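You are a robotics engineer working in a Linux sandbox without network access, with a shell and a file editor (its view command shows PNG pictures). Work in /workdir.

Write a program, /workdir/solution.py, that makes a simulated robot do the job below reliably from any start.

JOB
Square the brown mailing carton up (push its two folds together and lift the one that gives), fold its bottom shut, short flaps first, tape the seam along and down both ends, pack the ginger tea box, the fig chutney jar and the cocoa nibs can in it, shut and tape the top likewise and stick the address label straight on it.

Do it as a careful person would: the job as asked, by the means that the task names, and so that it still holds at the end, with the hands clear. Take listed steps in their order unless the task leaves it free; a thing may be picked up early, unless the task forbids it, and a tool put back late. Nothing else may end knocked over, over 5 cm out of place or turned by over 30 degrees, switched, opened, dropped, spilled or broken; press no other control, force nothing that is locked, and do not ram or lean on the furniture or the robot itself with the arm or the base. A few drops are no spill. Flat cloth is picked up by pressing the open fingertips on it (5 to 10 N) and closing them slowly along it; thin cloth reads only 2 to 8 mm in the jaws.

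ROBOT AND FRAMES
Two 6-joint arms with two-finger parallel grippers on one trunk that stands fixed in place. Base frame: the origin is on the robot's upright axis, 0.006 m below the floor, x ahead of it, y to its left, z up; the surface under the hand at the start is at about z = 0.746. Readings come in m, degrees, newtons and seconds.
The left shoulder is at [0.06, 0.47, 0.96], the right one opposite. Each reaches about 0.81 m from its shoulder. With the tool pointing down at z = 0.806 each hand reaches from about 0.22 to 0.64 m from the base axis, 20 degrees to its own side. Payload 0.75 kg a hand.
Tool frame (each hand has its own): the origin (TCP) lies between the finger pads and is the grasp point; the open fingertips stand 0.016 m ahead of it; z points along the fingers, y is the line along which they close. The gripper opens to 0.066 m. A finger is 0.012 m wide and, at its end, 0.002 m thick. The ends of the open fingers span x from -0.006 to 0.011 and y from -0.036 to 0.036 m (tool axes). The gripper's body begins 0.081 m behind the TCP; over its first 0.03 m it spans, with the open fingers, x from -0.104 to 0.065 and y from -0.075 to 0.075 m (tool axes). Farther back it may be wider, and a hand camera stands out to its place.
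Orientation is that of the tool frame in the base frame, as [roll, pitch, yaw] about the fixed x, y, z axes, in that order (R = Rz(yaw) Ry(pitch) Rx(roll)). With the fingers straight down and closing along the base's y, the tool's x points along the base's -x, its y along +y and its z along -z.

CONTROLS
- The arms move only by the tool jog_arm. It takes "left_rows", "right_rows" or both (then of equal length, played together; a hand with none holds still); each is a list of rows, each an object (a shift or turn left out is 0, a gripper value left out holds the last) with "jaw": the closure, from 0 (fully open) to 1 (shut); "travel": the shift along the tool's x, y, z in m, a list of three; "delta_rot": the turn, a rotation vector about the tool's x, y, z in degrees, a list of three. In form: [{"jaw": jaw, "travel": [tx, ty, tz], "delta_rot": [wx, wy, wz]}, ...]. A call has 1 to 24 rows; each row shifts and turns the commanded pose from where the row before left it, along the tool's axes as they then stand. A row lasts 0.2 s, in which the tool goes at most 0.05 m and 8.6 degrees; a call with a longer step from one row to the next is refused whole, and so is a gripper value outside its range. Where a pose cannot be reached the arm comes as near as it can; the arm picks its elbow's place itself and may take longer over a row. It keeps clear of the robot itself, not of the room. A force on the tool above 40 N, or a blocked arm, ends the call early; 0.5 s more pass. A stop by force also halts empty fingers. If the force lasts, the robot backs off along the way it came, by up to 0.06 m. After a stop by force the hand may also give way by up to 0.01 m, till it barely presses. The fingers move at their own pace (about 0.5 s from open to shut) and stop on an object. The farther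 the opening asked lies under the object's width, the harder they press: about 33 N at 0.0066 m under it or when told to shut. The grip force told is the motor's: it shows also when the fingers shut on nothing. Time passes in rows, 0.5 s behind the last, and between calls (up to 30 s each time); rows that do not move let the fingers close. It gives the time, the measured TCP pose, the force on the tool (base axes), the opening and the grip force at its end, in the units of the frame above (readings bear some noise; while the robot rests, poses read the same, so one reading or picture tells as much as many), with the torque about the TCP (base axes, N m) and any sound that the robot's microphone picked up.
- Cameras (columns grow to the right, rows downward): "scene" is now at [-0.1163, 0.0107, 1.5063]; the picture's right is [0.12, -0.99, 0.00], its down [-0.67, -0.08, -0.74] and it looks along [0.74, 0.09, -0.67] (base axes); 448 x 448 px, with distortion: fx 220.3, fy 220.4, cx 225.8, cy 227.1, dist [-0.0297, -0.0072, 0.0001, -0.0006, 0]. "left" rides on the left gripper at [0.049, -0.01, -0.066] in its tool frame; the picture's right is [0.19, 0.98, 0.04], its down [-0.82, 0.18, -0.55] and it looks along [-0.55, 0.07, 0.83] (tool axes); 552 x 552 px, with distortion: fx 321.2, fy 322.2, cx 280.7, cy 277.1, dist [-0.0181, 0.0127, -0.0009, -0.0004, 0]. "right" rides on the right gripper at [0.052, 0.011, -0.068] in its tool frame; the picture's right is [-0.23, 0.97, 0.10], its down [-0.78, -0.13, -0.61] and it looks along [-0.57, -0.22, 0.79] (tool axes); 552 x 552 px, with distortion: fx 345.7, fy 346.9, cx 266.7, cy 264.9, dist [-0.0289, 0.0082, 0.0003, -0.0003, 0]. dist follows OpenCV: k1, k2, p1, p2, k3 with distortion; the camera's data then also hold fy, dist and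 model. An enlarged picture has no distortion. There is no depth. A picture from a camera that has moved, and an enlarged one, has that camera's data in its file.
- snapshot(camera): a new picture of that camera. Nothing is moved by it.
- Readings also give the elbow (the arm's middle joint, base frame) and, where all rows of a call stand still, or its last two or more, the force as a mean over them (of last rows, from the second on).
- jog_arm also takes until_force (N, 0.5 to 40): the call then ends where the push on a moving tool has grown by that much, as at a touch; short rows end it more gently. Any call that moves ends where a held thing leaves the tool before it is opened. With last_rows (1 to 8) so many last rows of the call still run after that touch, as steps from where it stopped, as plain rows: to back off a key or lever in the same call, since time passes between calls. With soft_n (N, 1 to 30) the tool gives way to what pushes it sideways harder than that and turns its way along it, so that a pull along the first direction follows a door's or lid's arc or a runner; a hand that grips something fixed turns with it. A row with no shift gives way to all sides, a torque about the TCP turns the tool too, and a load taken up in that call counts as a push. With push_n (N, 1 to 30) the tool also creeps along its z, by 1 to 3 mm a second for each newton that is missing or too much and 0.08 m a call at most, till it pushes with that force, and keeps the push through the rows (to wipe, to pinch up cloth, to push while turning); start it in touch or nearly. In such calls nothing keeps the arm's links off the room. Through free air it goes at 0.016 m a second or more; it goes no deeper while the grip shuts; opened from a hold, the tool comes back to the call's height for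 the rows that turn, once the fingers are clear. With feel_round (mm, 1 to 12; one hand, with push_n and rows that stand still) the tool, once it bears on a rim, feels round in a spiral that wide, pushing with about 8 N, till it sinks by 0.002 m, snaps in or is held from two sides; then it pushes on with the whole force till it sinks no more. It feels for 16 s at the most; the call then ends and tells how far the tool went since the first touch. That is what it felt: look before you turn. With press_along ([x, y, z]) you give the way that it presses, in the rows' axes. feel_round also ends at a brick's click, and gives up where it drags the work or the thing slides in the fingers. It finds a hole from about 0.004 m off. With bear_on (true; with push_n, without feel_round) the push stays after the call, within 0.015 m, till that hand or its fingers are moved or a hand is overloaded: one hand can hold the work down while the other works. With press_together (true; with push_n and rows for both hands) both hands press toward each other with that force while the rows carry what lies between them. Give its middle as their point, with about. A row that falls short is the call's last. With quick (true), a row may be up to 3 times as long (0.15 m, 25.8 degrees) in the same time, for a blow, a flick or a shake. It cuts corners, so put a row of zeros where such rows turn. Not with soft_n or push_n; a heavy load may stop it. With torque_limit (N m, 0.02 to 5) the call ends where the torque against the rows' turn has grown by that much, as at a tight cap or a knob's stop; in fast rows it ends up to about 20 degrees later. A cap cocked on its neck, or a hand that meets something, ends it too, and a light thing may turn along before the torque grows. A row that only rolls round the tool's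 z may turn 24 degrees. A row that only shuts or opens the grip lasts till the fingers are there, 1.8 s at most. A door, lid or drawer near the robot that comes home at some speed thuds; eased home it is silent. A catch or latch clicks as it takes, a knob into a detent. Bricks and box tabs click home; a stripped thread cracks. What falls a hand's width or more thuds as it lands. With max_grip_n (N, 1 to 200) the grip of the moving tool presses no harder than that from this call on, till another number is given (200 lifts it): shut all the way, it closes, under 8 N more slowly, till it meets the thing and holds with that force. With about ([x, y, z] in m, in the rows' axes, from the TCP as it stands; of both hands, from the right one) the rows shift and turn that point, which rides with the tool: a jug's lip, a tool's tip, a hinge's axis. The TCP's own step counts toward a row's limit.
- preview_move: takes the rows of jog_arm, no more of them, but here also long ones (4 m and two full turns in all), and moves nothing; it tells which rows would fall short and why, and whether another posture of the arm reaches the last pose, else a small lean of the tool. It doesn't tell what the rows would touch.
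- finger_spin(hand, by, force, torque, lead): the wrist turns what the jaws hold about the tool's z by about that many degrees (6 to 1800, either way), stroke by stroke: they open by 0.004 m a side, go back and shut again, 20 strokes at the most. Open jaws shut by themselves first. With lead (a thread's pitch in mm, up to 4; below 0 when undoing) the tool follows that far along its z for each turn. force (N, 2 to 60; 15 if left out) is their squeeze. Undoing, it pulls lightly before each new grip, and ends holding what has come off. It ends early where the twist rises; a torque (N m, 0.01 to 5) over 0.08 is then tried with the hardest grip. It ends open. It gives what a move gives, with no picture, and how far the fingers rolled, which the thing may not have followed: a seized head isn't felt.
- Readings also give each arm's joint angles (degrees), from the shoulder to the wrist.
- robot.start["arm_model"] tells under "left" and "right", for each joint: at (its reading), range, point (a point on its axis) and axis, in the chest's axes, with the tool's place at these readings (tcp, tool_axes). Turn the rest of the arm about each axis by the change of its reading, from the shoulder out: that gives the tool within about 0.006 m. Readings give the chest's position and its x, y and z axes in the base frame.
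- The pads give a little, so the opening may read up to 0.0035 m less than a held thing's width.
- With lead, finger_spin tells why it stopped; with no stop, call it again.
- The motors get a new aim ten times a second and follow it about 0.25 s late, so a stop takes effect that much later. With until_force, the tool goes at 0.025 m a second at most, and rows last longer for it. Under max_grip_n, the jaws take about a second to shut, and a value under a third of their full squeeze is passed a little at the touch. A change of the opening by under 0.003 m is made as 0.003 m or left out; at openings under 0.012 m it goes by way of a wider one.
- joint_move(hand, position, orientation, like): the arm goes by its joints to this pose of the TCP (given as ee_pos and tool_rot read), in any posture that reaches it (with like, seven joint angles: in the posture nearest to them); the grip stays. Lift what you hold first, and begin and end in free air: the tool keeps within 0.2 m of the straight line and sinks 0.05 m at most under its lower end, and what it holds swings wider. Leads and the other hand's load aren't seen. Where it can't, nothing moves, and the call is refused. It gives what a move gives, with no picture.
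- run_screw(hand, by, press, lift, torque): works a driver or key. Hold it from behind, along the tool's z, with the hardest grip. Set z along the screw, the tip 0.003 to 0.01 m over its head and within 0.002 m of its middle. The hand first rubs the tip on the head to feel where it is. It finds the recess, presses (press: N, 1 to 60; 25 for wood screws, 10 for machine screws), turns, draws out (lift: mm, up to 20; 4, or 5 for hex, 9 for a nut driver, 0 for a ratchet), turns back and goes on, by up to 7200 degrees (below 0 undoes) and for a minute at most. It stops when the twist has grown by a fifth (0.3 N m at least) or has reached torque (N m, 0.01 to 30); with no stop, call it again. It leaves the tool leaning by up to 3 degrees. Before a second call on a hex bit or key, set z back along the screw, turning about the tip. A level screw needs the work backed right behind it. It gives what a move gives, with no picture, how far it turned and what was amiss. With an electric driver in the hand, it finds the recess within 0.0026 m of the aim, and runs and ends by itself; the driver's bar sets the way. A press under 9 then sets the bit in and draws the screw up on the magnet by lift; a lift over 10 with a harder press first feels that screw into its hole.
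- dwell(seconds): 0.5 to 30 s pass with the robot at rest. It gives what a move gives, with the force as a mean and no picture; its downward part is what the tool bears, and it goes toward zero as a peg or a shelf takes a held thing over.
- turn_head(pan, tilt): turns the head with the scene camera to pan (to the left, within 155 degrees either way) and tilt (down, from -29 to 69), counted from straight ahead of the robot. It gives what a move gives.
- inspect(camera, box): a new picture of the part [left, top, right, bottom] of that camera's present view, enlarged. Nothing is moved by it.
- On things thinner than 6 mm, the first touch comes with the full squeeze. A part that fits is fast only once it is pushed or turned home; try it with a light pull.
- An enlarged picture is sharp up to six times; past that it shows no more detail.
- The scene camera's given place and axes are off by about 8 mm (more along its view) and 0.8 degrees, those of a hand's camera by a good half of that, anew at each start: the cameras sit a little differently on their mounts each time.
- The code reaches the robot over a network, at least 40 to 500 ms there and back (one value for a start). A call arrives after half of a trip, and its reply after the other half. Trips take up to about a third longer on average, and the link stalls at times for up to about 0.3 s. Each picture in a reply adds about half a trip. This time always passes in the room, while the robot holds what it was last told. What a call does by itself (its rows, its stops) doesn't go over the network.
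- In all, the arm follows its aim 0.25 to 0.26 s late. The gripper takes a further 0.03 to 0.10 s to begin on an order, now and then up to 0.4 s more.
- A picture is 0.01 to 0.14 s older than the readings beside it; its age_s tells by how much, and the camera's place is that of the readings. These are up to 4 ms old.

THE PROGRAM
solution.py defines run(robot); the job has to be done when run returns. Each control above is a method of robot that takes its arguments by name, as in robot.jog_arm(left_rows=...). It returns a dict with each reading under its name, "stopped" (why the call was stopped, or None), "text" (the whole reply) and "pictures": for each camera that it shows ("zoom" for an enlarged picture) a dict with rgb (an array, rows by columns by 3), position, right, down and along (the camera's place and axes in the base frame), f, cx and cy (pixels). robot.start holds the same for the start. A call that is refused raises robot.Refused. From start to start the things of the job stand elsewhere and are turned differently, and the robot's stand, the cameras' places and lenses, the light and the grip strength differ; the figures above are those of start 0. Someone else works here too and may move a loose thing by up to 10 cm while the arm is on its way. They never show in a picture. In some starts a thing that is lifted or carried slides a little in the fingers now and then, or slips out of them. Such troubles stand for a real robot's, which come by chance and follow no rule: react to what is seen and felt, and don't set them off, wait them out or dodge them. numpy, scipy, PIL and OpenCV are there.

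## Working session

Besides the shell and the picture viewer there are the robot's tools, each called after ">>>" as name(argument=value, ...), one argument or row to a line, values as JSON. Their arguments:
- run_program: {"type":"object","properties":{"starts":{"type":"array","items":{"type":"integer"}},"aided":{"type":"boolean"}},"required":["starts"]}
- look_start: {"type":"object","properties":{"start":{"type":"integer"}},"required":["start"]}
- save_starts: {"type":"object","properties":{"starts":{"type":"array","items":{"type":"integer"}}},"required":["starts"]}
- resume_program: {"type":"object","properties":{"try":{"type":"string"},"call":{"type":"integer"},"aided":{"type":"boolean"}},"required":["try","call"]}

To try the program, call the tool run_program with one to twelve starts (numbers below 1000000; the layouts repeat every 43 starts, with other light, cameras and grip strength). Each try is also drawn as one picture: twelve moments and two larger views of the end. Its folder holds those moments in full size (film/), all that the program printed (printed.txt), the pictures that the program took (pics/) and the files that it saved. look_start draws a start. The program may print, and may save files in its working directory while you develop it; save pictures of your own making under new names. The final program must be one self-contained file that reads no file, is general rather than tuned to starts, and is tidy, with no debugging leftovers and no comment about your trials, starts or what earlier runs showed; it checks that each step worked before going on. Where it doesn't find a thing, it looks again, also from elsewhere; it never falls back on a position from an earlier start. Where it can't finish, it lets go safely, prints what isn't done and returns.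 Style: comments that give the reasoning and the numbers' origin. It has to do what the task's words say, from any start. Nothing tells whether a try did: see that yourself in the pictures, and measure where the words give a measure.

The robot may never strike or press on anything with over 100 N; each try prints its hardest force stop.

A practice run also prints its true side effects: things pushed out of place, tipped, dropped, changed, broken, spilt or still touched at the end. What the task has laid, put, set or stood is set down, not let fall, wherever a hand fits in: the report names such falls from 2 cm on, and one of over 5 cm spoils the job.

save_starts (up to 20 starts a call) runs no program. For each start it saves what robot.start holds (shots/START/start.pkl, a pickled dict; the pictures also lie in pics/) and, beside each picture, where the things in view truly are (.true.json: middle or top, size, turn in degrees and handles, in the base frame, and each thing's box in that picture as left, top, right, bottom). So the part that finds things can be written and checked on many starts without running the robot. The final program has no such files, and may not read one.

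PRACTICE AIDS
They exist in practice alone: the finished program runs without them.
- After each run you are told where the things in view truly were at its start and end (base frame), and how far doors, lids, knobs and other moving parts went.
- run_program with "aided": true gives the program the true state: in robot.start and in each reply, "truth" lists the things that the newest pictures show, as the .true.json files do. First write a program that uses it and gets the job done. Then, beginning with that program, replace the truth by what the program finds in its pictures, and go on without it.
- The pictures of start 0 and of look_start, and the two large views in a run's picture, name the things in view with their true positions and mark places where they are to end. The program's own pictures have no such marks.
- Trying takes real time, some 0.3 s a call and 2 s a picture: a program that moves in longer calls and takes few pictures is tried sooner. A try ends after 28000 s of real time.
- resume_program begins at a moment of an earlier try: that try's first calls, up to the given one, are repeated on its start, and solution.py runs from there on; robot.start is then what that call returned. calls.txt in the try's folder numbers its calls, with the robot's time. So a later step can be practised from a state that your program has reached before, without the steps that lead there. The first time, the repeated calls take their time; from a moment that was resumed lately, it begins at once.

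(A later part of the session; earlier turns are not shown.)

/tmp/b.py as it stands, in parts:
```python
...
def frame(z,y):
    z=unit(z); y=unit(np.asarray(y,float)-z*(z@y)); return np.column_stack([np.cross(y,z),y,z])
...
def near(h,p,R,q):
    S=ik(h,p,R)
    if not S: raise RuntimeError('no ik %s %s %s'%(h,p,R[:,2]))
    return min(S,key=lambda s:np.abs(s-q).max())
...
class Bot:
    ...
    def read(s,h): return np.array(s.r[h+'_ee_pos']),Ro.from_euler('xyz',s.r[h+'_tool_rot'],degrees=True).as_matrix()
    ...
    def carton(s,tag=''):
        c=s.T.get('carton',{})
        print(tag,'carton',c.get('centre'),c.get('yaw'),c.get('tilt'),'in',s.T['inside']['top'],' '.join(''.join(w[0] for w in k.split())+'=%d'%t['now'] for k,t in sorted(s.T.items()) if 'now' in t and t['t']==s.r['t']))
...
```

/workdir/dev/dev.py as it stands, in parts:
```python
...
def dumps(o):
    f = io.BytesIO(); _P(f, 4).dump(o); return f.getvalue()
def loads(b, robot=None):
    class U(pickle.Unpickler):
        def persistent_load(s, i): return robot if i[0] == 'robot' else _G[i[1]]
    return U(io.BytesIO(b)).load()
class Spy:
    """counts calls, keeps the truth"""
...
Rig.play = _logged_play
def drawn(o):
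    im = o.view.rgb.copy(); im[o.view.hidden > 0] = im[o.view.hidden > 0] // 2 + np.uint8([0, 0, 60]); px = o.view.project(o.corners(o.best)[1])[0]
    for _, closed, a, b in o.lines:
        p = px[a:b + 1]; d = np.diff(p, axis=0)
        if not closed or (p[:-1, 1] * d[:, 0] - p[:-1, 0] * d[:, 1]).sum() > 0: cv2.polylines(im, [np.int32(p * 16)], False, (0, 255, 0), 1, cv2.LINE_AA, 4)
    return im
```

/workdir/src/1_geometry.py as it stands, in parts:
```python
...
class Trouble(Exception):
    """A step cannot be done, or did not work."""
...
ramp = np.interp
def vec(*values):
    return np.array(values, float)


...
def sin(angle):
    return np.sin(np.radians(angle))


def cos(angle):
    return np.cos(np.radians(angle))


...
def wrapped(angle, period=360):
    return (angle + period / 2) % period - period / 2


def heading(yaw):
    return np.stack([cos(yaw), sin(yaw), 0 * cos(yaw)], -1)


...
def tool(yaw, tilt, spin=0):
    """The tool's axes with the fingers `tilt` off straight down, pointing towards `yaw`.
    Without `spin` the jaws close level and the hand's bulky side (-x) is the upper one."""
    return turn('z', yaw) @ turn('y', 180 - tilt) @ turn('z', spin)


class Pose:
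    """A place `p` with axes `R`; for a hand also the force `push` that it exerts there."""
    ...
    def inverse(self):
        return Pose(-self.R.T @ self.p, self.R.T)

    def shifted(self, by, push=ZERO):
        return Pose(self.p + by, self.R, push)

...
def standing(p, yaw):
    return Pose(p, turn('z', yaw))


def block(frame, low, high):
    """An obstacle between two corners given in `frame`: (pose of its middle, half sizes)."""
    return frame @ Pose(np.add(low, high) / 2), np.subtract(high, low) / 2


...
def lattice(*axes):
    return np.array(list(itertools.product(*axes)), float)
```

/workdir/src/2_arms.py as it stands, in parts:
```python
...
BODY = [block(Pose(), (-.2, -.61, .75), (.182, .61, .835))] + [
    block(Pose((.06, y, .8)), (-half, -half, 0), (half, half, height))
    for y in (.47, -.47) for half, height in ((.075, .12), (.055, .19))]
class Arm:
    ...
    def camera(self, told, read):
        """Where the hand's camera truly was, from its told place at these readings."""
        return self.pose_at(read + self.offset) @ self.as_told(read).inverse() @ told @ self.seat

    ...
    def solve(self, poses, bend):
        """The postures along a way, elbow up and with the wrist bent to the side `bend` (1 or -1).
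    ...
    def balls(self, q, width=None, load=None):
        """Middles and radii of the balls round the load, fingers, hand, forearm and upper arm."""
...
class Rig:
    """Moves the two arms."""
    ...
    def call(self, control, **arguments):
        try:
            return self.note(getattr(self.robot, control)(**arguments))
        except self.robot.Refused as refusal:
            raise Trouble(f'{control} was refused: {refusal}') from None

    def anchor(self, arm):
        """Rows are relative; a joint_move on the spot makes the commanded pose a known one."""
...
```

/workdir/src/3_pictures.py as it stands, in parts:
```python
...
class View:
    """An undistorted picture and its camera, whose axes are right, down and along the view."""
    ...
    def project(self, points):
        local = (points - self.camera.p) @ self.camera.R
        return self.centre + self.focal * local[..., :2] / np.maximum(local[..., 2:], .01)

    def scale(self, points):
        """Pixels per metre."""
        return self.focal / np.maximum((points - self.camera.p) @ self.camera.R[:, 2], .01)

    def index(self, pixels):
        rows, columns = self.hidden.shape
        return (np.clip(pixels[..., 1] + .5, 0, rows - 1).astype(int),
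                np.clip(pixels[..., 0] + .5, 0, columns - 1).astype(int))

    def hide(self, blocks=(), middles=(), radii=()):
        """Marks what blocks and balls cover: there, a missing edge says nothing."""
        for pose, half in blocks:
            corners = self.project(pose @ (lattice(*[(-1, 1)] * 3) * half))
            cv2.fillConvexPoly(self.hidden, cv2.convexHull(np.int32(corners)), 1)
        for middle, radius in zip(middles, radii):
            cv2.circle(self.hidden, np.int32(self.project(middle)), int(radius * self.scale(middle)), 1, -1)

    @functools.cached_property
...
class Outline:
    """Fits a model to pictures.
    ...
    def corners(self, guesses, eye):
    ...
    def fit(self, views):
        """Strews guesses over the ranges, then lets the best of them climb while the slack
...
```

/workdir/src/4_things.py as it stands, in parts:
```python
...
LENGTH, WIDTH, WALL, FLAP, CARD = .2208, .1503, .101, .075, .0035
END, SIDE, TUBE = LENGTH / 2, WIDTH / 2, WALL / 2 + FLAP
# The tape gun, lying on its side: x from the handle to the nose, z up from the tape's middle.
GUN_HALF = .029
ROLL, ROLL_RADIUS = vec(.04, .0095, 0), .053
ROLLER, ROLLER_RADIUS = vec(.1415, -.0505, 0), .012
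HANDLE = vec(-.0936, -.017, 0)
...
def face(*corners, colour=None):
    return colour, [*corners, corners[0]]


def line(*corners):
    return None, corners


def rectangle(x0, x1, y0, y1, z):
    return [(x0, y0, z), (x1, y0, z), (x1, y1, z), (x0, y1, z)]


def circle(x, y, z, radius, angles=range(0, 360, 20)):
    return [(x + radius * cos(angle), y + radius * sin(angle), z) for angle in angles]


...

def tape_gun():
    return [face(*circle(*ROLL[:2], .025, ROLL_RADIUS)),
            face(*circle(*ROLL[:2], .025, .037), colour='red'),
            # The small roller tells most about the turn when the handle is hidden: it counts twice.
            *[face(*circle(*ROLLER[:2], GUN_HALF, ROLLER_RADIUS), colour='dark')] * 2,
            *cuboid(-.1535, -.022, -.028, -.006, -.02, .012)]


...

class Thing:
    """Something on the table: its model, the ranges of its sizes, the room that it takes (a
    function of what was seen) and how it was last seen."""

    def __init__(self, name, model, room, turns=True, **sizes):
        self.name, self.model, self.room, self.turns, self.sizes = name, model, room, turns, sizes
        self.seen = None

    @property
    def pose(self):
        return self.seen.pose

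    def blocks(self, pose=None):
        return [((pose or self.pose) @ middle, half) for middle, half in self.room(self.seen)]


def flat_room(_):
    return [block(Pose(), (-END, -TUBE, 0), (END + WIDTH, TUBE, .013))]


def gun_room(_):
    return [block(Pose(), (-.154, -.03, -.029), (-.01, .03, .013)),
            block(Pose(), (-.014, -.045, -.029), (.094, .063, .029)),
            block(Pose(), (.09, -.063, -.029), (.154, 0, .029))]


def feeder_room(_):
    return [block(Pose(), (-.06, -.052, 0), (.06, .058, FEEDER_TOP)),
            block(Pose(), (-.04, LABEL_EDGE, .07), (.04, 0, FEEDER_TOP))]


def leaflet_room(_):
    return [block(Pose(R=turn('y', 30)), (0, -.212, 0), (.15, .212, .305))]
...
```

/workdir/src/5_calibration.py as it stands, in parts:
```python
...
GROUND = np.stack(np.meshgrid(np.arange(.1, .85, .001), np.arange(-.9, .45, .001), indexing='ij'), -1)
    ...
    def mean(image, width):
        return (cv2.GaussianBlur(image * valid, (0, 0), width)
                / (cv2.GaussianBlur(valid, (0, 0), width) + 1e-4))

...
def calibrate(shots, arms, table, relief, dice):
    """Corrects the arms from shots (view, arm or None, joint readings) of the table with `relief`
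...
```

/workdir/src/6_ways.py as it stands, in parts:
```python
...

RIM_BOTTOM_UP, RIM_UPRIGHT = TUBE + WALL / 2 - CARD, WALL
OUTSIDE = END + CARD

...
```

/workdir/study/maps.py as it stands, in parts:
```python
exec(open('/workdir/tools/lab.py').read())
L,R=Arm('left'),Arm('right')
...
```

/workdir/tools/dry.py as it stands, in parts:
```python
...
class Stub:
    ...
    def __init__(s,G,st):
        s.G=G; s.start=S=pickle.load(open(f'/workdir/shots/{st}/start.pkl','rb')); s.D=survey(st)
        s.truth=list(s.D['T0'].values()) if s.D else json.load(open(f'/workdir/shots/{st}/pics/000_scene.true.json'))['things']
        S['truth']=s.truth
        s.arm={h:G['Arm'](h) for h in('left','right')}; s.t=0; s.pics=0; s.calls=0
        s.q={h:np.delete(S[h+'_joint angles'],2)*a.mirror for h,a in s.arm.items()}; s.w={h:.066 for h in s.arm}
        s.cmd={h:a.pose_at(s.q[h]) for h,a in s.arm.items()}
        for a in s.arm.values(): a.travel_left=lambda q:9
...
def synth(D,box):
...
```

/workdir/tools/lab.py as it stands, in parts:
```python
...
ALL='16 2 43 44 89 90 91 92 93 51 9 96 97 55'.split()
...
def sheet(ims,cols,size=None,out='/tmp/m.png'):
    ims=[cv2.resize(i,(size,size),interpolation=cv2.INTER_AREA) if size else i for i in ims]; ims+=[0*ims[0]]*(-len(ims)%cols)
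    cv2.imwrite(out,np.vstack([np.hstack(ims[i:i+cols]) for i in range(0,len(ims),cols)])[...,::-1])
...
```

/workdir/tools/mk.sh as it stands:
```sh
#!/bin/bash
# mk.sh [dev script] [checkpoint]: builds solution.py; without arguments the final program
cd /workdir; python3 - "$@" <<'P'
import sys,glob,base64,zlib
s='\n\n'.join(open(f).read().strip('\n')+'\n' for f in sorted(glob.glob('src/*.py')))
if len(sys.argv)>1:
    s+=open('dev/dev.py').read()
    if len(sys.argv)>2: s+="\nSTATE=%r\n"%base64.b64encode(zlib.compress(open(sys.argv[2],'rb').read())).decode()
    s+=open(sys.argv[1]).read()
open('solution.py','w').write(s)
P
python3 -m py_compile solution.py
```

```bash
cd /workdir && python3 - <<'E'
s=open('src/4_things.py').read()
s=s.replace('''END, SIDE, TUBE = LENGTH / 2, WIDTH / 2, WALL / 2 + FLAP
''','''END, SIDE, TUBE = LENGTH / 2, WIDTH / 2, WALL / 2 + FLAP
# Its rim, the height of the upper short flaps' creases, when it stands on its open top flaps
# and when it stands on its shut bottom. The long flaps' creases lie one thickness higher.
BOTTOM_UP, UPRIGHT = TUBE + WALL / 2 - CARD, WALL
''')
s=s.replace('''def tape_gun():''','''def lying_carton(skew, near):
    """On a long wall, with the short walls raised to the angle `skew`; its near end is at y = near."""
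    shift, top = WIDTH * cos(skew), WIDTH * sin(skew) + CARD
    left, right = shift - END, shift + END
    return [line((left, near, top), (-END, near, 0), (END, near, 0), (right, near, top)),
            face(*rectangle(left, right, near, TUBE, top)),
            face((-END, near, 0), (left, near, top), (left, TUBE, top), (-END, TUBE, 0))]


def standing_carton(rim, skew=90, **folds):
    """`folds` tells by how much each of the upper flaps in view is folded in."""
    def flap(angle, out, half, height, yaw):
        tip = out - FLAP * sin(angle), height + FLAP * cos(angle)
        return line(*[(x * cos(yaw) - y * sin(yaw), x * sin(yaw) + y * cos(yaw), z) for y, x, z in (
            (-half, out, height), (-half, *tip), (half, *tip), (half, out, height))])

    short, long = (END, SIDE - CARD, rim), (SIDE, END - CARD, rim + CARD)
    creases = {'left': (*short, 180), 'right': (*short, 0), 'near': (*long, -90), 'far': (*long, 90)}
    lines = [line((-END, SIDE, rim), (-END, SIDE, 0), (-END, -SIDE, 0), (END, -SIDE, 0), (END, -SIDE, rim)),
             line((-END, -SIDE, 0), (-END, -SIDE, rim)),
             *[flap(angle, *creases[name]) for name, angle in folds.items()]]
    return [line(*[(x + y * cos(skew), y, z) for x, y, z in corners]) for _, corners in lines]


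def tape_gun():''')
a=s.index('class Thing'); b=s.index('def gun_room')
s=s[:a]+'''class Thing:
    """Something on the table: its model, the room that it takes (a function of what was seen),
    how far it may be turned (None if it is round), the ranges of its sizes, and how it was last
    seen or is expected."""

    def __init__(self, name, model, room, pose, turned, **sizes):
        self.name, self.model, self.room, self.turned, self.sizes = name, model, room, turned, sizes
        self.seen = SimpleNamespace(pose=pose, **{size: np.mean(span) for size, span in sizes.items()})

    @property
    def pose(self):
        return self.seen.pose

    def blocks(self, pose=None):
        return [((pose or self.pose) @ middle, half) for middle, half in self.room(self.seen)]


def flat_room(_):
    return [block(Pose(), (-END, -TUBE, 0), (END + WIDTH, TUBE, .013))]


def lying_room(seen):
    shift = WIDTH * cos(seen.skew)
    return [block(Pose(), (min(shift, 0) - END, seen.near, 0), (max(shift, 0) + END, TUBE, WIDTH + CARD))]


def standing_room(seen):
    top = seen.rim + 2 * CARD + FLAP * cos(min(seen.near, seen.far))
    return [block(Pose(), (-END, -SIDE, 0), (END, SIDE, top))]


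'''+s[b:]
open('src/4_things.py','w').write(s)

s=open('src/6_ways.py').read()
s=s.replace('''RIM_BOTTOM_UP, RIM_UPRIGHT = TUBE + WALL / 2 - CARD, WALL
''','').replace('RIM_UPRIGHT','UPRIGHT')
open('src/6_ways.py','w').write(s)
s=open('src/3_pictures.py').read()
s=s.replace('''            cv2.circle(self.hidden, np.int32(self.project(middle)), int(radius * self.scale(middle)), 1, -1)
''','''            size = int(radius * self.scale(middle))
            if size < .6 * self.focal:      # a larger one is beside or behind a hand's own camera
                cv2.circle(self.hidden, np.int32(self.project(middle)), size, 1, -1)
''')
open('src/3_pictures.py','w').write(s)
E
git -C /workdir status 2>/dev/null | head -1; git mv 2>/dev/null; mv src/6_ways.py src/7_ways.py
cat > src/6_scene.py <<'E'
# ---------------------------------------------------------------------------- finding things

# Postures in which each hand's camera looks at the middle of the table from 0.2 to 0.3 m, with
# all joints as different as can be, so that their errors can be told apart.
LOOKOUTS = {
    'left': [(-57, 7, 101, 32, 52, 117), (-70, 1, 145, 93, 48, -5), (-61, 8, 112, -37, 36, -45),
             (-35, -20, 144, -68, 30, -71), (-56, 6, 123, -148, -24, -148),
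             (2, 6, 137, 120, -72, -153), (-34, 7, 104, 143, -52, 63)],
    'right': [(-22, 7, 134, 59, 81, 11), (-1, 2, 116, 11, 58, -134), (-31, -12, 143, -122, -35, -96),
              (40, 8, 98, -154, -64, -80), (55, -3, 145, -117, 34, -4),
              (40, -20, 143, -18, 53, 81), (49, 7, 107, 148, -80, 137)]}
# High up and to the side, where an arm hides nothing from the scene camera.
PARKS = {'left': (.3, .47, 1.06), 'right': (.25, -.65, 1.08)}
# An outline that is really there lies on edges for at least this share of its length.
SURE = .66


class Scene:
    """What is where on the table, as the cameras show it."""

    def __init__(self, rig):
        self.rig = rig
        self.table, self.seat, self.top = .742, Pose(), None     # until they are calibrated
        self.whole = None
        self.carton = self.gun = self.feeder = self.leaflet = None
        self.goods = []
        # Until the things are found, keep above anything as tall as the goods, and out of the
        # far middle of the table, where a leaflet stands up.
        self.unknown = [block(Pose(), (.1, -1.2, .5), (1.3, .8, .83)),
                        block(Pose(), (.55, -.7, .7), (1, .12, 1.02))]

    def blocks(self, *but):
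        things = [self.carton, self.gun, self.feeder, self.leaflet, *self.goods]
        return self.unknown or [part for thing in things if thing not in but for part in thing.blocks()]

    def travel(self, arm, posture, width=None, but=()):
        top = block(Pose(), (0, -1.5, 0), (1.5, 1.5, self.table))
        self.rig.travel(arm, posture, [top, *BODY, *self.blocks(*but)], width)

    def park(self, arm):
        self.travel(arm, arm.solve([Pose(PARKS[arm.side], tool(0, 0))], 1)[0][0])

    def zoom(self, points):
        """The part of the scene camera's view that holds the points, enlarged six times at most."""
        pixels = self.whole.project(np.reshape(points, (-1, 3)))
        size = len(self.whole.rgb)
        half = np.clip(np.ptp(pixels, axis=0).max() / 2 + 7, size / 12, size / 2)
        middle = np.clip((pixels.min(0) + pixels.max(0)) / 2, half, size - half)
        box = np.rint([*middle - half, *middle + half]).astype(int).tolist()
        view = View(self.rig.call('inspect', camera='scene', box=box)['pictures']['zoom'])
        view.camera = view.camera @ self.seat
        for arm in self.rig.arms:
            middles, radii = arm.balls(arm.read + arm.offset, load=np.zeros((0, 4)))
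            view.hide(BODY, middles[0], radii)
        return view

    def hand_view(self, arm):
        view = View(self.rig.call('inspect', camera=arm.side, box=[16, 16, 536, 536])['pictures']['zoom'])
        view.camera = arm.camera(view.camera, arm.read)
        middles, radii = arm.balls(arm.read + arm.offset, load=np.zeros((0, 4)))
        view.hide((), middles[0], radii)
        return view

    def thirds(self):
        """The table within the arms' reach, in three overlapping parts: frame and picture of each."""
        frames = [Pose((.44, y, self.table)) for y in (.12, -.22, -.58)]
        return [(frame, self.zoom(frame @ lattice((-.24, .26), (-.23, .23), (0,)))) for frame in frames]

    def tour(self):
        """A shot from each lookout."""
        shots = []
        for arm in self.rig.arms:
            for posture in LOOKOUTS[arm.side]:
                self.travel(arm, vec(*posture))
                shots.append((self.hand_view(arm), arm, arm.read))
            self.park(arm)
        return shots

    def outline(self, thing, frame, reach, turned):
        yaw = {'yaw': turned} if thing.turned else {}
        return Outline(thing.model, frame, x=reach, y=reach, **yaw, **thing.sizes)

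    def look(self, thing, frame, reach=.02, turned=8, arm=None):
        """How a thing is seen near `frame`, by the scene camera or by that of an arm."""
        outline = self.outline(thing, frame, reach, turned)
        return outline.fit([self.hand_view(arm) if arm else self.zoom(outline.extent)])

    def search(self, thing, parts):
        """Looks closely at the likeliest place in each part of the table, till the thing is there."""
        guesses = [self.outline(thing, Pose((*frame.p[:2], thing.pose.p[2]), thing.pose.R), .26,
                                thing.turned).fit([view]) for frame, view in parts]
        for guess in sorted(guesses, key=lambda guess: -guess.quality)[:3]:
            seen = self.look(thing, guess.pose)
            if seen.quality > SURE:
                thing.seen = seen
                return True
        return False

    def survey(self):
        """Calibrates cameras and arms, and finds the things."""
        for arm in self.rig.arms:
            self.rig.anchor(arm)
            self.park(arm)
        self.rig.call('turn_head', pan=-15, tilt=52)
        self.whole = View(self.rig.call('snapshot', camera='scene')['pictures']['scene'])
        parts = self.thirds()
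        self.carton = Thing('carton', flat_carton, flat_room, standing(Z * self.table, -90), 50)
        self.search(self.carton, parts)
        x, y, _ = (self.carton.pose.inverse() @ np.dstack([GROUND, 0 * GROUND[..., 0]])).transpose(2, 0, 1)
        relief = ramp(x, (-END, WIDTH - END, WIDTH + END), (.0075, .0128, .0128), 0, 0) * (abs(y) < TUBE)
        shots = [(view, None, None) for _, view in parts] + self.tour()
        self.table, self.seat, self.top = calibrate(shots, self.rig.arms, self.table, relief, self.rig.dice)

        facing = standing(Z * self.table, -90)
        self.carton.seen.pose = facing
        self.gun = Thing('tape gun', tape_gun, gun_room, facing.shifted(Z * GUN_HALF), 180)
        self.feeder = Thing('label feeder', feeder, feeder_room, facing, 80)
        self.leaflet = Thing('leaflet', leaflet, leaflet_room, Pose(facing.p), 30)
        self.goods = [
            Thing('ginger tea box', tea_box, goods_room, facing, 90,
                  length=(.075, .098), width=(.038, .052), height=(.052, .07)),
            Thing('cocoa nibs can', can, goods_room, facing, None, width=(.046, .062), height=(.062, .084)),
            Thing('fig chutney jar', jar, goods_room, facing, None, width=(.05, .054), height=(.064, .068))]
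        parts = self.thirds()
        for thing in (self.carton, self.gun, self.feeder, self.leaflet, *self.goods):
            if not self.search(thing, parts):
                raise Trouble(f'the {thing.name} is nowhere to be seen')
        self.unknown = []
E
python3 - <<'E'
s=open('/workdir/dev/dev.py').read()
a=s.index('def drawn')
s=s[:a]+'''def drawn(o, view):
    im = view.rgb.copy(); m = view.hidden > 0; im[m] = im[m] * .75 + np.uint8([0, 0, 50]); px = view.project(o.corners(o.best, view.camera.p)[1])[0]
    for _, closed, a, b in o.lines:
        p = px[a:b + 1]; d = np.diff(p, axis=0)
        if not closed or (p[:-1, 1] * d[:, 0] - p[:-1, 0] * d[:, 1]).sum() > 0: cv2.polylines(im, [np.int32(np.clip(p, -2000, 2000) * 16)], False, (0, 255, 0), 1, cv2.LINE_AA, 4)
    return im
def truth_of(T, name):
    """true (place, yaw, sizes) of a thing as the models count them"""
    if name == 'carton':
        y = T['inside']['yaw']; return T['back wall']['centre'] - heading(y) * .1503, y, None
    if name == 'tape gun': t = T['red tape gun']; return t['centre'], t['yaw'], None
    if name == 'label feeder': t = T['address label']; return t['centre'] + .026 * heading(t['yaw'] + 90), t['yaw'], None
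    if name == 'leaflet': t = T['leaflet']; return t['centre'] - heading(t['yaw'] + 90) * .092, t['yaw'] + 90, None
    t = T[name]; return t['centre'], t['yaw'], t['size']
'''
open('/workdir/dev/dev.py','w').write(s)
E
cat > dev/sv.py <<'E'

def run(robot):
    robot = Spy(robot); sc = Scene(Rig(robot)); look = Scene.look; fit = Outline.fit
    def f(s, views):
        t = time.time(); r = fit(s, views); print(' %.2f(%.1fs)' % (r.quality, time.time() - t), end=''); return r
    def l(s, thing, *a, **k):
        r = look(s, thing, *a, **k); p, y, z = truth_of(robot._r.D['T1'], thing.name)
        print('  ', thing.name, np.round(1000 * (r.pose.p - p)[:2]), '%.1f' % wrapped(r.pose.yaw - y, 180 if z else 360) if thing.turned else ''); return r
    Scene.look = l; Outline.fit = f
    try: sc.survey()
    except Trouble as e: print('TROUBLE', e)
    Scene.look = look; Outline.fit = fit
    open('/tmp/scene%s.pkl' % robot._r.st, 'wb').write(dumps(sc))
E
sed -i 's/s.G=G; s.start/s.st=st; s.G=G; s.start/' tools/dry.py; tools/mk.sh dev/sv.py; export OMP_NUM_THREADS=1; (tools/dry.py 16 2 43 > /tmp/o1 2>&1 & tools/dry.py 44 89 90 > /tmp/o2 2>&1; wait); cat /tmp/o1 /tmp/o2
```

```text
Traceback (most recent call last):
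  File "/workdir/tools/dry.py", line 68, in <module>
    G=load(); R=Stub(G,st); t=time.time(); G['run'](R); print(f'== dry {st}: {R.calls} calls, {R.pics} pics, sim {R.t:.0f} s, cpu {time.time()-t:.0f} s',flush=True)
                                           ~~~~~~~~^^^
  File "/workdir/solution.py", line 1245, in run
    try: sc.survey()
         ~~~~~~~~~^^
  File "/workdir/solution.py", line 1008, in survey
    self.rig.anchor(arm)
    ~~~~~~~~~~~~~~~^^^^^
  File "/workdir/solution.py", line 354, in anchor
    self.call('joint_move', hand=arm.side, position=pose.p.tolist(),
    ~~~~~~~~~^^^^^^^^^^^^^^^^^^^^^^^^^^^^^^^^^^^^^^^^^^^^^^^^^^^^^^^
  File "/workdir/solution.py", line 345, in call
    return self.note(getattr(self.robot, control)(**arguments))
                     ~~~~~~~~~~~~~~~~~~~~~~~~~~~~^^^^^^^^^^^^^
  File "/workdir/solution.py", line 1213, in f
    return s.see(getattr(s._r, k)(**kw))
                 ~~~~~~~~~~~~~~~~^^^^^^
  File "/workdir/tools/dry.py", line 32, in joint_move
    s.set(hand,s.G['Pose'](position,Ro.from_euler('xyz',orientation,degrees=True).as_matrix()),np.delete(like,2)*s.arm[hand].mirror); return s.reply()
    ~~~~~^^^^^^^^^^^^^^^^^^^^^^^^^^^^^^^^^^^^^^^^^^^^^^^^^^^^^^^^^^^^^^^^^^^^^^^^^^^^^^^^^^^^^^^^^^^^^^^^^^^^^^^^^^^^^^^^^^^^^^^^^^^
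  File "/workdir/tools/dry.py", line 27, in set
    a=s.arm[h]; S=[a.solve([pose],b)[0][0] for b in(1,-1)]; s.cmd[h]=pose
                   ~~~~~~~^^^^^^^^^^
  File "/workdir/solution.py", line 242, in solve
    angle = min(self.travel_left(q).min() - 2, np.abs(q[:, 4]).min() - 4, 130 - leap)
                ^^^^^^^^^^^^^^^^^^^^^^^
AttributeError: 'int' object has no attribute 'min'
Traceback (most recent call last):
  File "/workdir/tools/dry.py", line 68, in <module>
    G=load(); R=Stub(G,st); t=time.time(); G['run'](R); print(f'== dry {st}: {R.calls} calls, {R.pics} pics, sim {R.t:.0f} s, cpu {time.time()-t:.0f} s',flush=True)
                                           ~~~~~~~~^^^
  File "/workdir/solution.py", line 1245, in run
    try: sc.survey()
         ~~~~~~~~~^^
  File "/workdir/solution.py", line 1008, in survey
    self.rig.anchor(arm)
    ~~~~~~~~~~~~~~~^^^^^
  File "/workdir/solution.py", line 354, in anchor
    self.call('joint_move', hand=arm.side, position=pose.p.tolist(),
    ~~~~~~~~~^^^^^^^^^^^^^^^^^^^^^^^^^^^^^^^^^^^^^^^^^^^^^^^^^^^^^^^
  File "/workdir/solution.py", line 345, in call
    return self.note(getattr(self.robot, control)(**arguments))
                     ~~~~~~~~~~~~~~~~~~~~~~~~~~~~^^^^^^^^^^^^^
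  File "/workdir/solution.py", line 1213, in f
    return s.see(getattr(s._r, k)(**kw))
                 ~~~~~~~~~~~~~~~~^^^^^^
  File "/workdir/tools/dry.py", line 32, in joint_move
    s.set(hand,s.G['Pose'](position,Ro.from_euler('xyz',orientation,degrees=True).as_matrix()),np.delete(like,2)*s.arm[hand].mirror); return s.reply()
    ~~~~~^^^^^^^^^^^^^^^^^^^^^^^^^^^^^^^^^^^^^^^^^^^^^^^^^^^^^^^^^^^^^^^^^^^^^^^^^^^^^^^^^^^^^^^^^^^^^^^^^^^^^^^^^^^^^^^^^^^^^^^^^^^
  File "/workdir/tools/dry.py", line 27, in set
    a=s.arm[h]; S=[a.solve([pose],b)[0][0] for b in(1,-1)]; s.cmd[h]=pose
                   ~~~~~~~^^^^^^^^^^
  File "/workdir/solution.py", line 242, in solve
    angle = min(self.travel_left(q).min() - 2, np.abs(q[:, 4]).min() - 4, 130 - leap)
                ^^^^^^^^^^^^^^^^^^^^^^^
AttributeError: 'int' object has no attribute 'min'
```

```bash
cd /workdir && sed -i '/travel_left=lambda/d' tools/dry.py; export OMP_NUM_THREADS=1; (tools/dry.py 16 2 43 > /tmp/o1 2>&1 & tools/dry.py 44 89 90 > /tmp/o2 2>&1; wait); tail -n 45 /tmp/o1 /tmp/o2 | cut -c1-150 | grep -v '\^\^'
```

```text
==> /tmp/o1 <==
 0.49(0.6s) 0.82(0.4s) 0.34(0.4s) 0.84(0.4s)   carton [  2. -17.] 0.5
 0.83(0.4s) 0.89(0.5s) 0.35(0.5s) 0.90(0.4s)   carton [ 1. -1.] 0.1
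 0.34(1.3s) 0.30(1.3s) 0.67(1.3s) 0.81(0.7s)   tape gun [-1.  2.] 0.3
 0.90(0.7s) 0.35(0.7s) 0.24(0.6s) 0.91(0.4s)   label feeder [ 2. -1.] 0.3
 0.38(0.2s) 0.82(0.2s) 0.25(0.2s) 0.92(0.3s)   leaflet [ 3. -3.] 0.3
 0.87(1.0s) 0.60(0.9s) 0.61(0.9s) 0.88(0.4s)   ginger tea box [ 4. -0.] -0.5
 0.93(0.6s) 0.46(0.5s) 0.30(0.5s) 0.97(0.4s)   cocoa nibs can [ 3. -1.] 
 0.83(0.4s) 0.29(0.4s) 0.27(0.4s) 0.94(0.4s)   fig chutney jar [ 3. -0.] 
== dry 16: 62 calls, 29 pics, sim 147 s, cpu 36 s
 0.37(0.4s) 0.85(0.5s) 0.34(0.4s) 0.84(0.4s)   carton [18. -5.] -1.0
 0.38(0.4s) 0.87(0.5s) 0.35(0.4s) 0.90(0.3s)   carton [-1. -5.] -1.0
 0.36(1.5s) 0.33(1.3s) 0.76(1.3s) 0.83(0.7s)   tape gun [-10.  -5.] 0.8
 0.82(0.7s) 0.79(0.7s) 0.36(0.6s) 0.84(0.5s)   label feeder [ 0. -7.] -1.2
 0.21(0.3s) 0.86(0.2s) 0.80(0.2s) 0.98(0.3s)   leaflet [-2. -8.] -0.8
 0.88(1.0s) 0.87(1.0s) 0.50(0.9s) 0.91(0.3s)   ginger tea box [ 5. -5.] -0.4
 0.91(0.5s) 0.82(0.5s) 0.39(0.5s) 0.94(0.4s)   cocoa nibs can [ 1. -6.] 
 0.75(0.4s) 0.74(0.4s) 0.26(0.4s) 0.92(0.4s)   fig chutney jar [-0. -6.] 
== dry 2: 62 calls, 29 pics, sim 145 s, cpu 34 s
 0.87(0.4s) 0.90(0.4s) 0.41(0.4s) 0.90(0.3s)   carton [-8.  3.] 0.7
 0.86(0.5s) 0.89(0.5s) 0.41(0.4s) 0.88(0.4s)   carton [1. 1.] -0.1
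 0.33(1.7s) 0.39(1.6s) 0.74(1.5s) 0.82(0.7s)   tape gun [ 0. -0.] 0.8
 0.82(0.9s) 0.33(0.6s) 0.23(0.8s) 0.81(0.5s)   label feeder [4. 0.] -1.1
 0.41(0.4s) 0.82(0.2s) 0.18(0.2s) 0.97(0.3s)   leaflet [ 4. -1.] -0.2
 0.82(0.9s) 0.55(0.9s) 0.56(0.9s) 0.91(0.4s)   ginger tea box [5. 2.] -0.5
 0.93(0.6s) 0.47(0.5s) 0.31(0.6s) 0.95(0.5s)   cocoa nibs can [5. 1.] 
 0.84(0.4s) 0.29(0.8s) 0.32(0.4s) 0.92(0.6s)   fig chutney jar [3. 0.] 
== dry 43: 62 calls, 29 pics, sim 148 s, cpu 37 s

==> /tmp/o2 <==
 0.47(0.6s) 0.86(0.4s) 0.40(0.4s) 0.86(0.4s)   carton [-15.   7.] -0.5
 0.48(0.4s) 0.88(0.5s) 0.37(0.4s) 0.88(0.4s)   carton [2. 6.] 0.7
 0.30(1.3s) 0.29(1.3s) 0.70(1.3s) 0.78(0.7s)   tape gun [6. 7.] 0.6
 0.85(0.7s) 0.85(0.6s) 0.28(0.6s) 0.88(0.4s)   label feeder [2. 8.] 0.6
 0.31(0.2s) 0.81(0.2s) 0.76(0.2s) 0.97(0.4s)   leaflet [5. 6.] 0.6
 0.93(0.9s) 0.94(0.9s) 0.55(0.9s) 0.97(0.4s)   ginger tea box [6. 8.] 0.6
 0.93(0.6s) 0.40(0.5s) 0.37(0.5s) 0.97(0.4s)   cocoa nibs can [1. 8.] 
 0.75(0.5s) 0.74(0.4s) 0.34(0.4s) 0.87(0.4s)   fig chutney jar [1. 7.] 
== dry 44: 62 calls, 29 pics, sim 147 s, cpu 36 s
 0.85(0.4s) 0.87(0.4s) 0.43(0.4s) 0.88(0.4s)   carton [-5.  0.] 0.3
 0.84(0.4s) 0.91(0.4s) 0.40(0.4s) 0.90(0.4s)   carton [-7. -1.] -0.1
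 0.35(1.4s) 0.80(1.2s) 0.72(1.2s) 0.81(0.7s)   tape gun [-10.  -0.] 0.1
 0.84(0.7s) 0.26(0.6s) 0.25(0.6s) 0.88(0.4s)   label feeder [-4. -1.] -0.9
 0.53(0.3s) 0.79(0.2s) 0.15(0.2s) 0.95(0.3s)   leaflet [-6. -2.] -0.3
 0.86(0.9s) 0.58(0.9s) 0.59(0.9s) 0.94(0.4s)   ginger tea box [-4.  1.] -0.8
 0.83(0.6s) 0.48(0.5s) 0.35(0.5s) 0.88(0.4s)   cocoa nibs can [-2.  1.] 
 0.86(0.4s) 0.28(0.4s) 0.23(0.4s) 0.92(0.4s)   fig chutney jar [-5. -1.] 
== dry 89: 62 calls, 29 pics, sim 148 s, cpu 35 s
 0.57(0.4s) 0.84(0.4s) 0.42(0.4s) 0.83(0.3s)   carton [ 7. 15.] 0.3
 0.56(0.5s) 0.87(0.6s) 0.41(0.4s) 0.87(0.4s)   carton [ 1. -0.] -0.2
 0.33(1.5s) 0.45(1.3s) 0.71(1.6s) 0.78(0.7s)   tape gun [-1.  0.] 0.2
 0.87(0.7s) 0.30(0.7s) 0.37(0.6s) 0.89(0.4s)   label feeder [ 3. -0.] -0.5
 0.53(0.2s) 0.80(0.2s) 0.42(0.3s) 0.98(0.3s)   leaflet [ 3. -2.] 0.3
 0.92(1.0s) 0.47(1.1s) 0.45(1.2s) 0.95(0.4s)   ginger tea box [6. 1.] -0.2
 0.90(0.7s) 0.53(0.8s) 0.46(0.5s) 0.96(0.4s)   cocoa nibs can [3. 0.] 
 0.69(0.5s) 0.61(0.5s) 0.37(0.4s) 0.80(0.7s)   fig chutney jar [ 2. -0.] 
== dry 90: 62 calls, 29 pics, sim 147 s, cpu 41 s
```

```bash
cd /workdir && export OMP_NUM_THREADS=1; grep -A1 -E "^(drag|turn)" runs/048_start16/printed.txt | cut -c1-160; (tools/dry.py 91 92 93 51 > /tmp/o1 2>&1 & tools/dry.py 9 96 97 55 > /tmp/o2 2>&1; wait); cat /tmp/o1 /tmp/o2 | sed 's/([0-9.]*s)//g' | cut -c1-150 | grep -v '\^\^'
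```

```text
drag carton [0.403, -0.13, 0.739] -100.0 0 in [0.359, -0.123, 0.815] bbf=0 btf=0 bw=178 fbf=0 ftf=0 lbf=0 ltf=0 lw=2 rbf=0
 r t 33.6 err [ 0.4 -0.3  1.1] rot [-0.1  0.2 -0.8] F [11.4, 5.4, 0.9] w 0.0659
drag+turn carton [0.393, -0.158, 0.739] -98.0 0 in [0.349, -0.152, 0.815] bbf=0 btf=0 bw=178 fbf=0 ftf=0 lbf=0 ltf=0 lw=2 rbf=0
 r t 36.3 err [ 0.3 -0.9  0.8] rot [-0.1  0.4 -0.2] F [9.3, 9.4, 1.1] w 0.0659
turn carton [0.401, -0.159, 0.739] -100.0 0 in [0.357, -0.152, 0.815] bbf=0 btf=0 bw=178 fbf=0 ftf=0 lbf=0 ltf=0 lw=2 rbf=0
 r t 39.0 err [-0.8 -1.1  0.8] rot [ 0.1 -0.1 -0.1] F [5.2, 4.5, -0.8] w 0.0659
drag carton [0.413, -0.114, 0.739] -105.0 0 in [0.37, -0.102, 0.815] bbf=0 btf=0 bw=178 fbf=0 ftf=0 lbf=0 ltf=0 lw=2 rbf=0
 r t 41.1 err [1.  0.6 0.6] rot [ 0.  -0.2  0.1] F [-8.8, -12.8, 11.2] w 0.0659
 0.39 0.70 0.68 0.69   carton [ 12. -11.] 0.0
 0.41 0.89 0.89 0.92   carton [-3. -2.] 0.1
 0.35 0.34 0.77 0.82   tape gun [-2.  1.] 0.1
 0.82 0.81 0.31 0.87   label feeder [-0. -1.] 0.1
 0.35 0.78 0.76 0.94   leaflet [-2. -4.] 0.3
 0.81 0.82 0.53 0.95   ginger tea box [-1. -2.] -0.6
 0.93 0.88 0.39 0.95   cocoa nibs can [-1. -2.] 
 0.82 0.83 0.37 0.94   fig chutney jar [-2. -2.] 
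== dry 91: 62 calls, 29 pics, sim 147 s, cpu 40 s
 0.38 0.77 0.42 0.79   carton [12. -7.] 0.3
 0.38 0.86 0.41 0.86   carton [2. 1.] 0.9
 0.33 0.35 0.75 0.82   tape gun [ 2. -1.] 2.1
 0.87 0.85 0.30 0.87   label feeder [2. 2.] -0.4
 0.29 0.77 0.85 0.96   leaflet [ 3. -0.] 0.3
 0.91 0.90 0.50 0.94   ginger tea box [-4.  1.] 0.5
 0.92 0.51 0.40 0.94   cocoa nibs can [2. 2.] 
 0.83 0.83 0.35 0.92   fig chutney jar [1. 1.] 
== dry 92: 62 calls, 29 pics, sim 147 s, cpu 38 s
 0.39 0.87 0.45 0.88   carton [-6. 10.] 0.4
 0.45 0.89 0.43 0.90   carton [-3.  1.] 0.7
 0.39 0.32 0.74 0.81   tape gun [-3.  1.] 1.4
 0.86 0.70 0.39 0.85   label feeder [-2.  3.] -0.2
 0.32 0.85 0.79 0.98   leaflet [-2.  2.] 0.5
 0.86 0.55 0.53 0.99   ginger tea box [-3.  2.] 0.5
 0.93 0.51 0.50 0.97   cocoa nibs can [-2.  2.] 
 0.80 0.77 0.32 0.94   fig chutney jar [-2.  2.] 
== dry 93: 62 calls, 29 pics, sim 147 s, cpu 38 s
 0.45 0.90 0.49 0.90   carton [-5.  8.] -0.3
 0.46 0.87 0.53 0.86   carton [ 6. -0.] 0.2
 0.35 0.36 0.72 0.79   tape gun [ 7. -0.] 1.0
 0.80 0.78 0.29 0.83   label feeder [5. 2.] -0.2
 0.36 0.77 0.71 0.94   leaflet [ 8. -0.] 0.3
 0.88 0.77 0.57 0.95   ginger tea box [9. 1.] 0.5
 0.86 0.46 0.47 0.92   cocoa nibs can [5. 1.] 
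 0.82 0.79 0.25 0.91   fig chutney jar [4. 1.] 
== dry 51: 62 calls, 29 pics, sim 147 s, cpu 36 s
 0.59 0.72 0.36 0.72   carton [ 3. -5.] -0.3
 0.56 0.88 0.36 0.89   carton [2. 1.] 0.0
 0.34 0.27 0.72 0.76   tape gun [1. 0.] 1.0
 0.88 0.27 0.54 0.89   label feeder [4. 2.] 0.5
 0.40 0.79 0.37 0.96   leaflet [ 4. -0.] -0.5
 0.93 0.91 0.57 0.95   ginger tea box [8. 3.] -0.6
 0.93 0.49 0.34 0.97   cocoa nibs can [4. 2.] 
 0.80 0.43 0.41 0.91   fig chutney jar [3. 1.] 
== dry 9: 62 calls, 29 pics, sim 147 s, cpu 43 s
 0.50 0.84 0.38 0.85   carton [ 4. -1.] 0.5
 0.50 0.86 0.37 0.88   carton [ 5. -0.] 0.1
 0.38 0.34 0.65 0.76   tape gun [5. 0.] 0.8
 0.81 0.33 0.38 0.83   label feeder [6. 1.] -0.7
 0.28 0.83 0.73 0.98   leaflet [ 8. -1.] 0.5
 0.88 0.88 0.46 0.96   ginger tea box [5. 1.] -0.0
 0.91 0.46 0.42 0.98   cocoa nibs can [6. 1.] 
 0.80 0.76 0.37 0.92   fig chutney jar [6. 1.] 
== dry 96: 62 calls, 29 pics, sim 148 s, cpu 39 s
 0.56 0.85 0.35 0.84   carton [-5.  7.] 0.1
 0.57 0.87 0.34 0.87   carton [1. 2.] 0.6
 0.28 0.29 0.77 0.82   tape gun [2. 3.] -0.1
 0.82 0.26 0.27 0.84   label feeder [1. 3.] 0.0
 0.34 0.84 0.23 0.94   leaflet [3. 0.] 0.7
 0.80 0.46 0.51 0.84   ginger tea box [4. 3.] -0.1
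 0.83 0.41 0.22 0.87   cocoa nibs can [2. 3.] 
 0.86 0.74 0.32 0.94   fig chutney jar [2. 2.] 
== dry 97: 62 calls, 29 pics, sim 147 s, cpu 35 s
 0.40 0.83 0.78 0.85   carton [-5. -0.] 0.1
 0.39 0.82 0.59 0.84   carton [10.  3.] 0.3
 0.34 0.34 0.78 0.85   tape gun [10.  2.] 1.2
 0.86 0.85 0.37 0.87   label feeder [7. 5.] 0.2
 0.34 0.84 0.78 0.98   leaflet [9. 4.] 0.6
 0.92 0.91 0.50 0.98   ginger tea box [11.  3.] -0.5
 0.90 0.81 0.46 0.95   cocoa nibs can [7. 5.] 
 0.75 0.78 0.38 0.89   fig chutney jar [7. 4.] 
== dry 55: 62 calls, 29 pics, sim 147 s, cpu 36 s
```

```bash
cd /workdir && cat > /tmp/a.py <<'E'
exec(open('/workdir/tools/lab.py').read())
ims=[]
for st in ALL:
    sc=loads(open(f'/tmp/scene{st}.pkl','rb').read()); D=dry.survey(st)
    v=View(dry.synth(D,[40,60,400,420])); v.camera=v.camera@sc.seat
    G=np.stack(np.meshgrid(np.linspace(.85,.05,256),np.linspace(.5,-.95,464),indexing='ij'),-1)
    im=cv2.remap(v.rgb,v.project(np.dstack([G,G[...,0]*0+sc.table])).astype(np.float32),None,1)
    px=lambda P:np.int32(np.c_[(.5-P[:,1])/1.45*463,(.85-P[:,0])/.8*255])
    cv2.polylines(im,[px(sc.top[:,0])],True,(0,255,0),1); cv2.putText(im,st,(4,20),0,.7,(255,255,255),2)
    for x in(.182,.25,.3): cv2.polylines(im,[px(vec((x,.5),(x,.35)))],False,(0,255,255),1)
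    ims.append(im)
sheet(ims,3)
E
python3 /tmp/a.py
```

```text
(no output)
```

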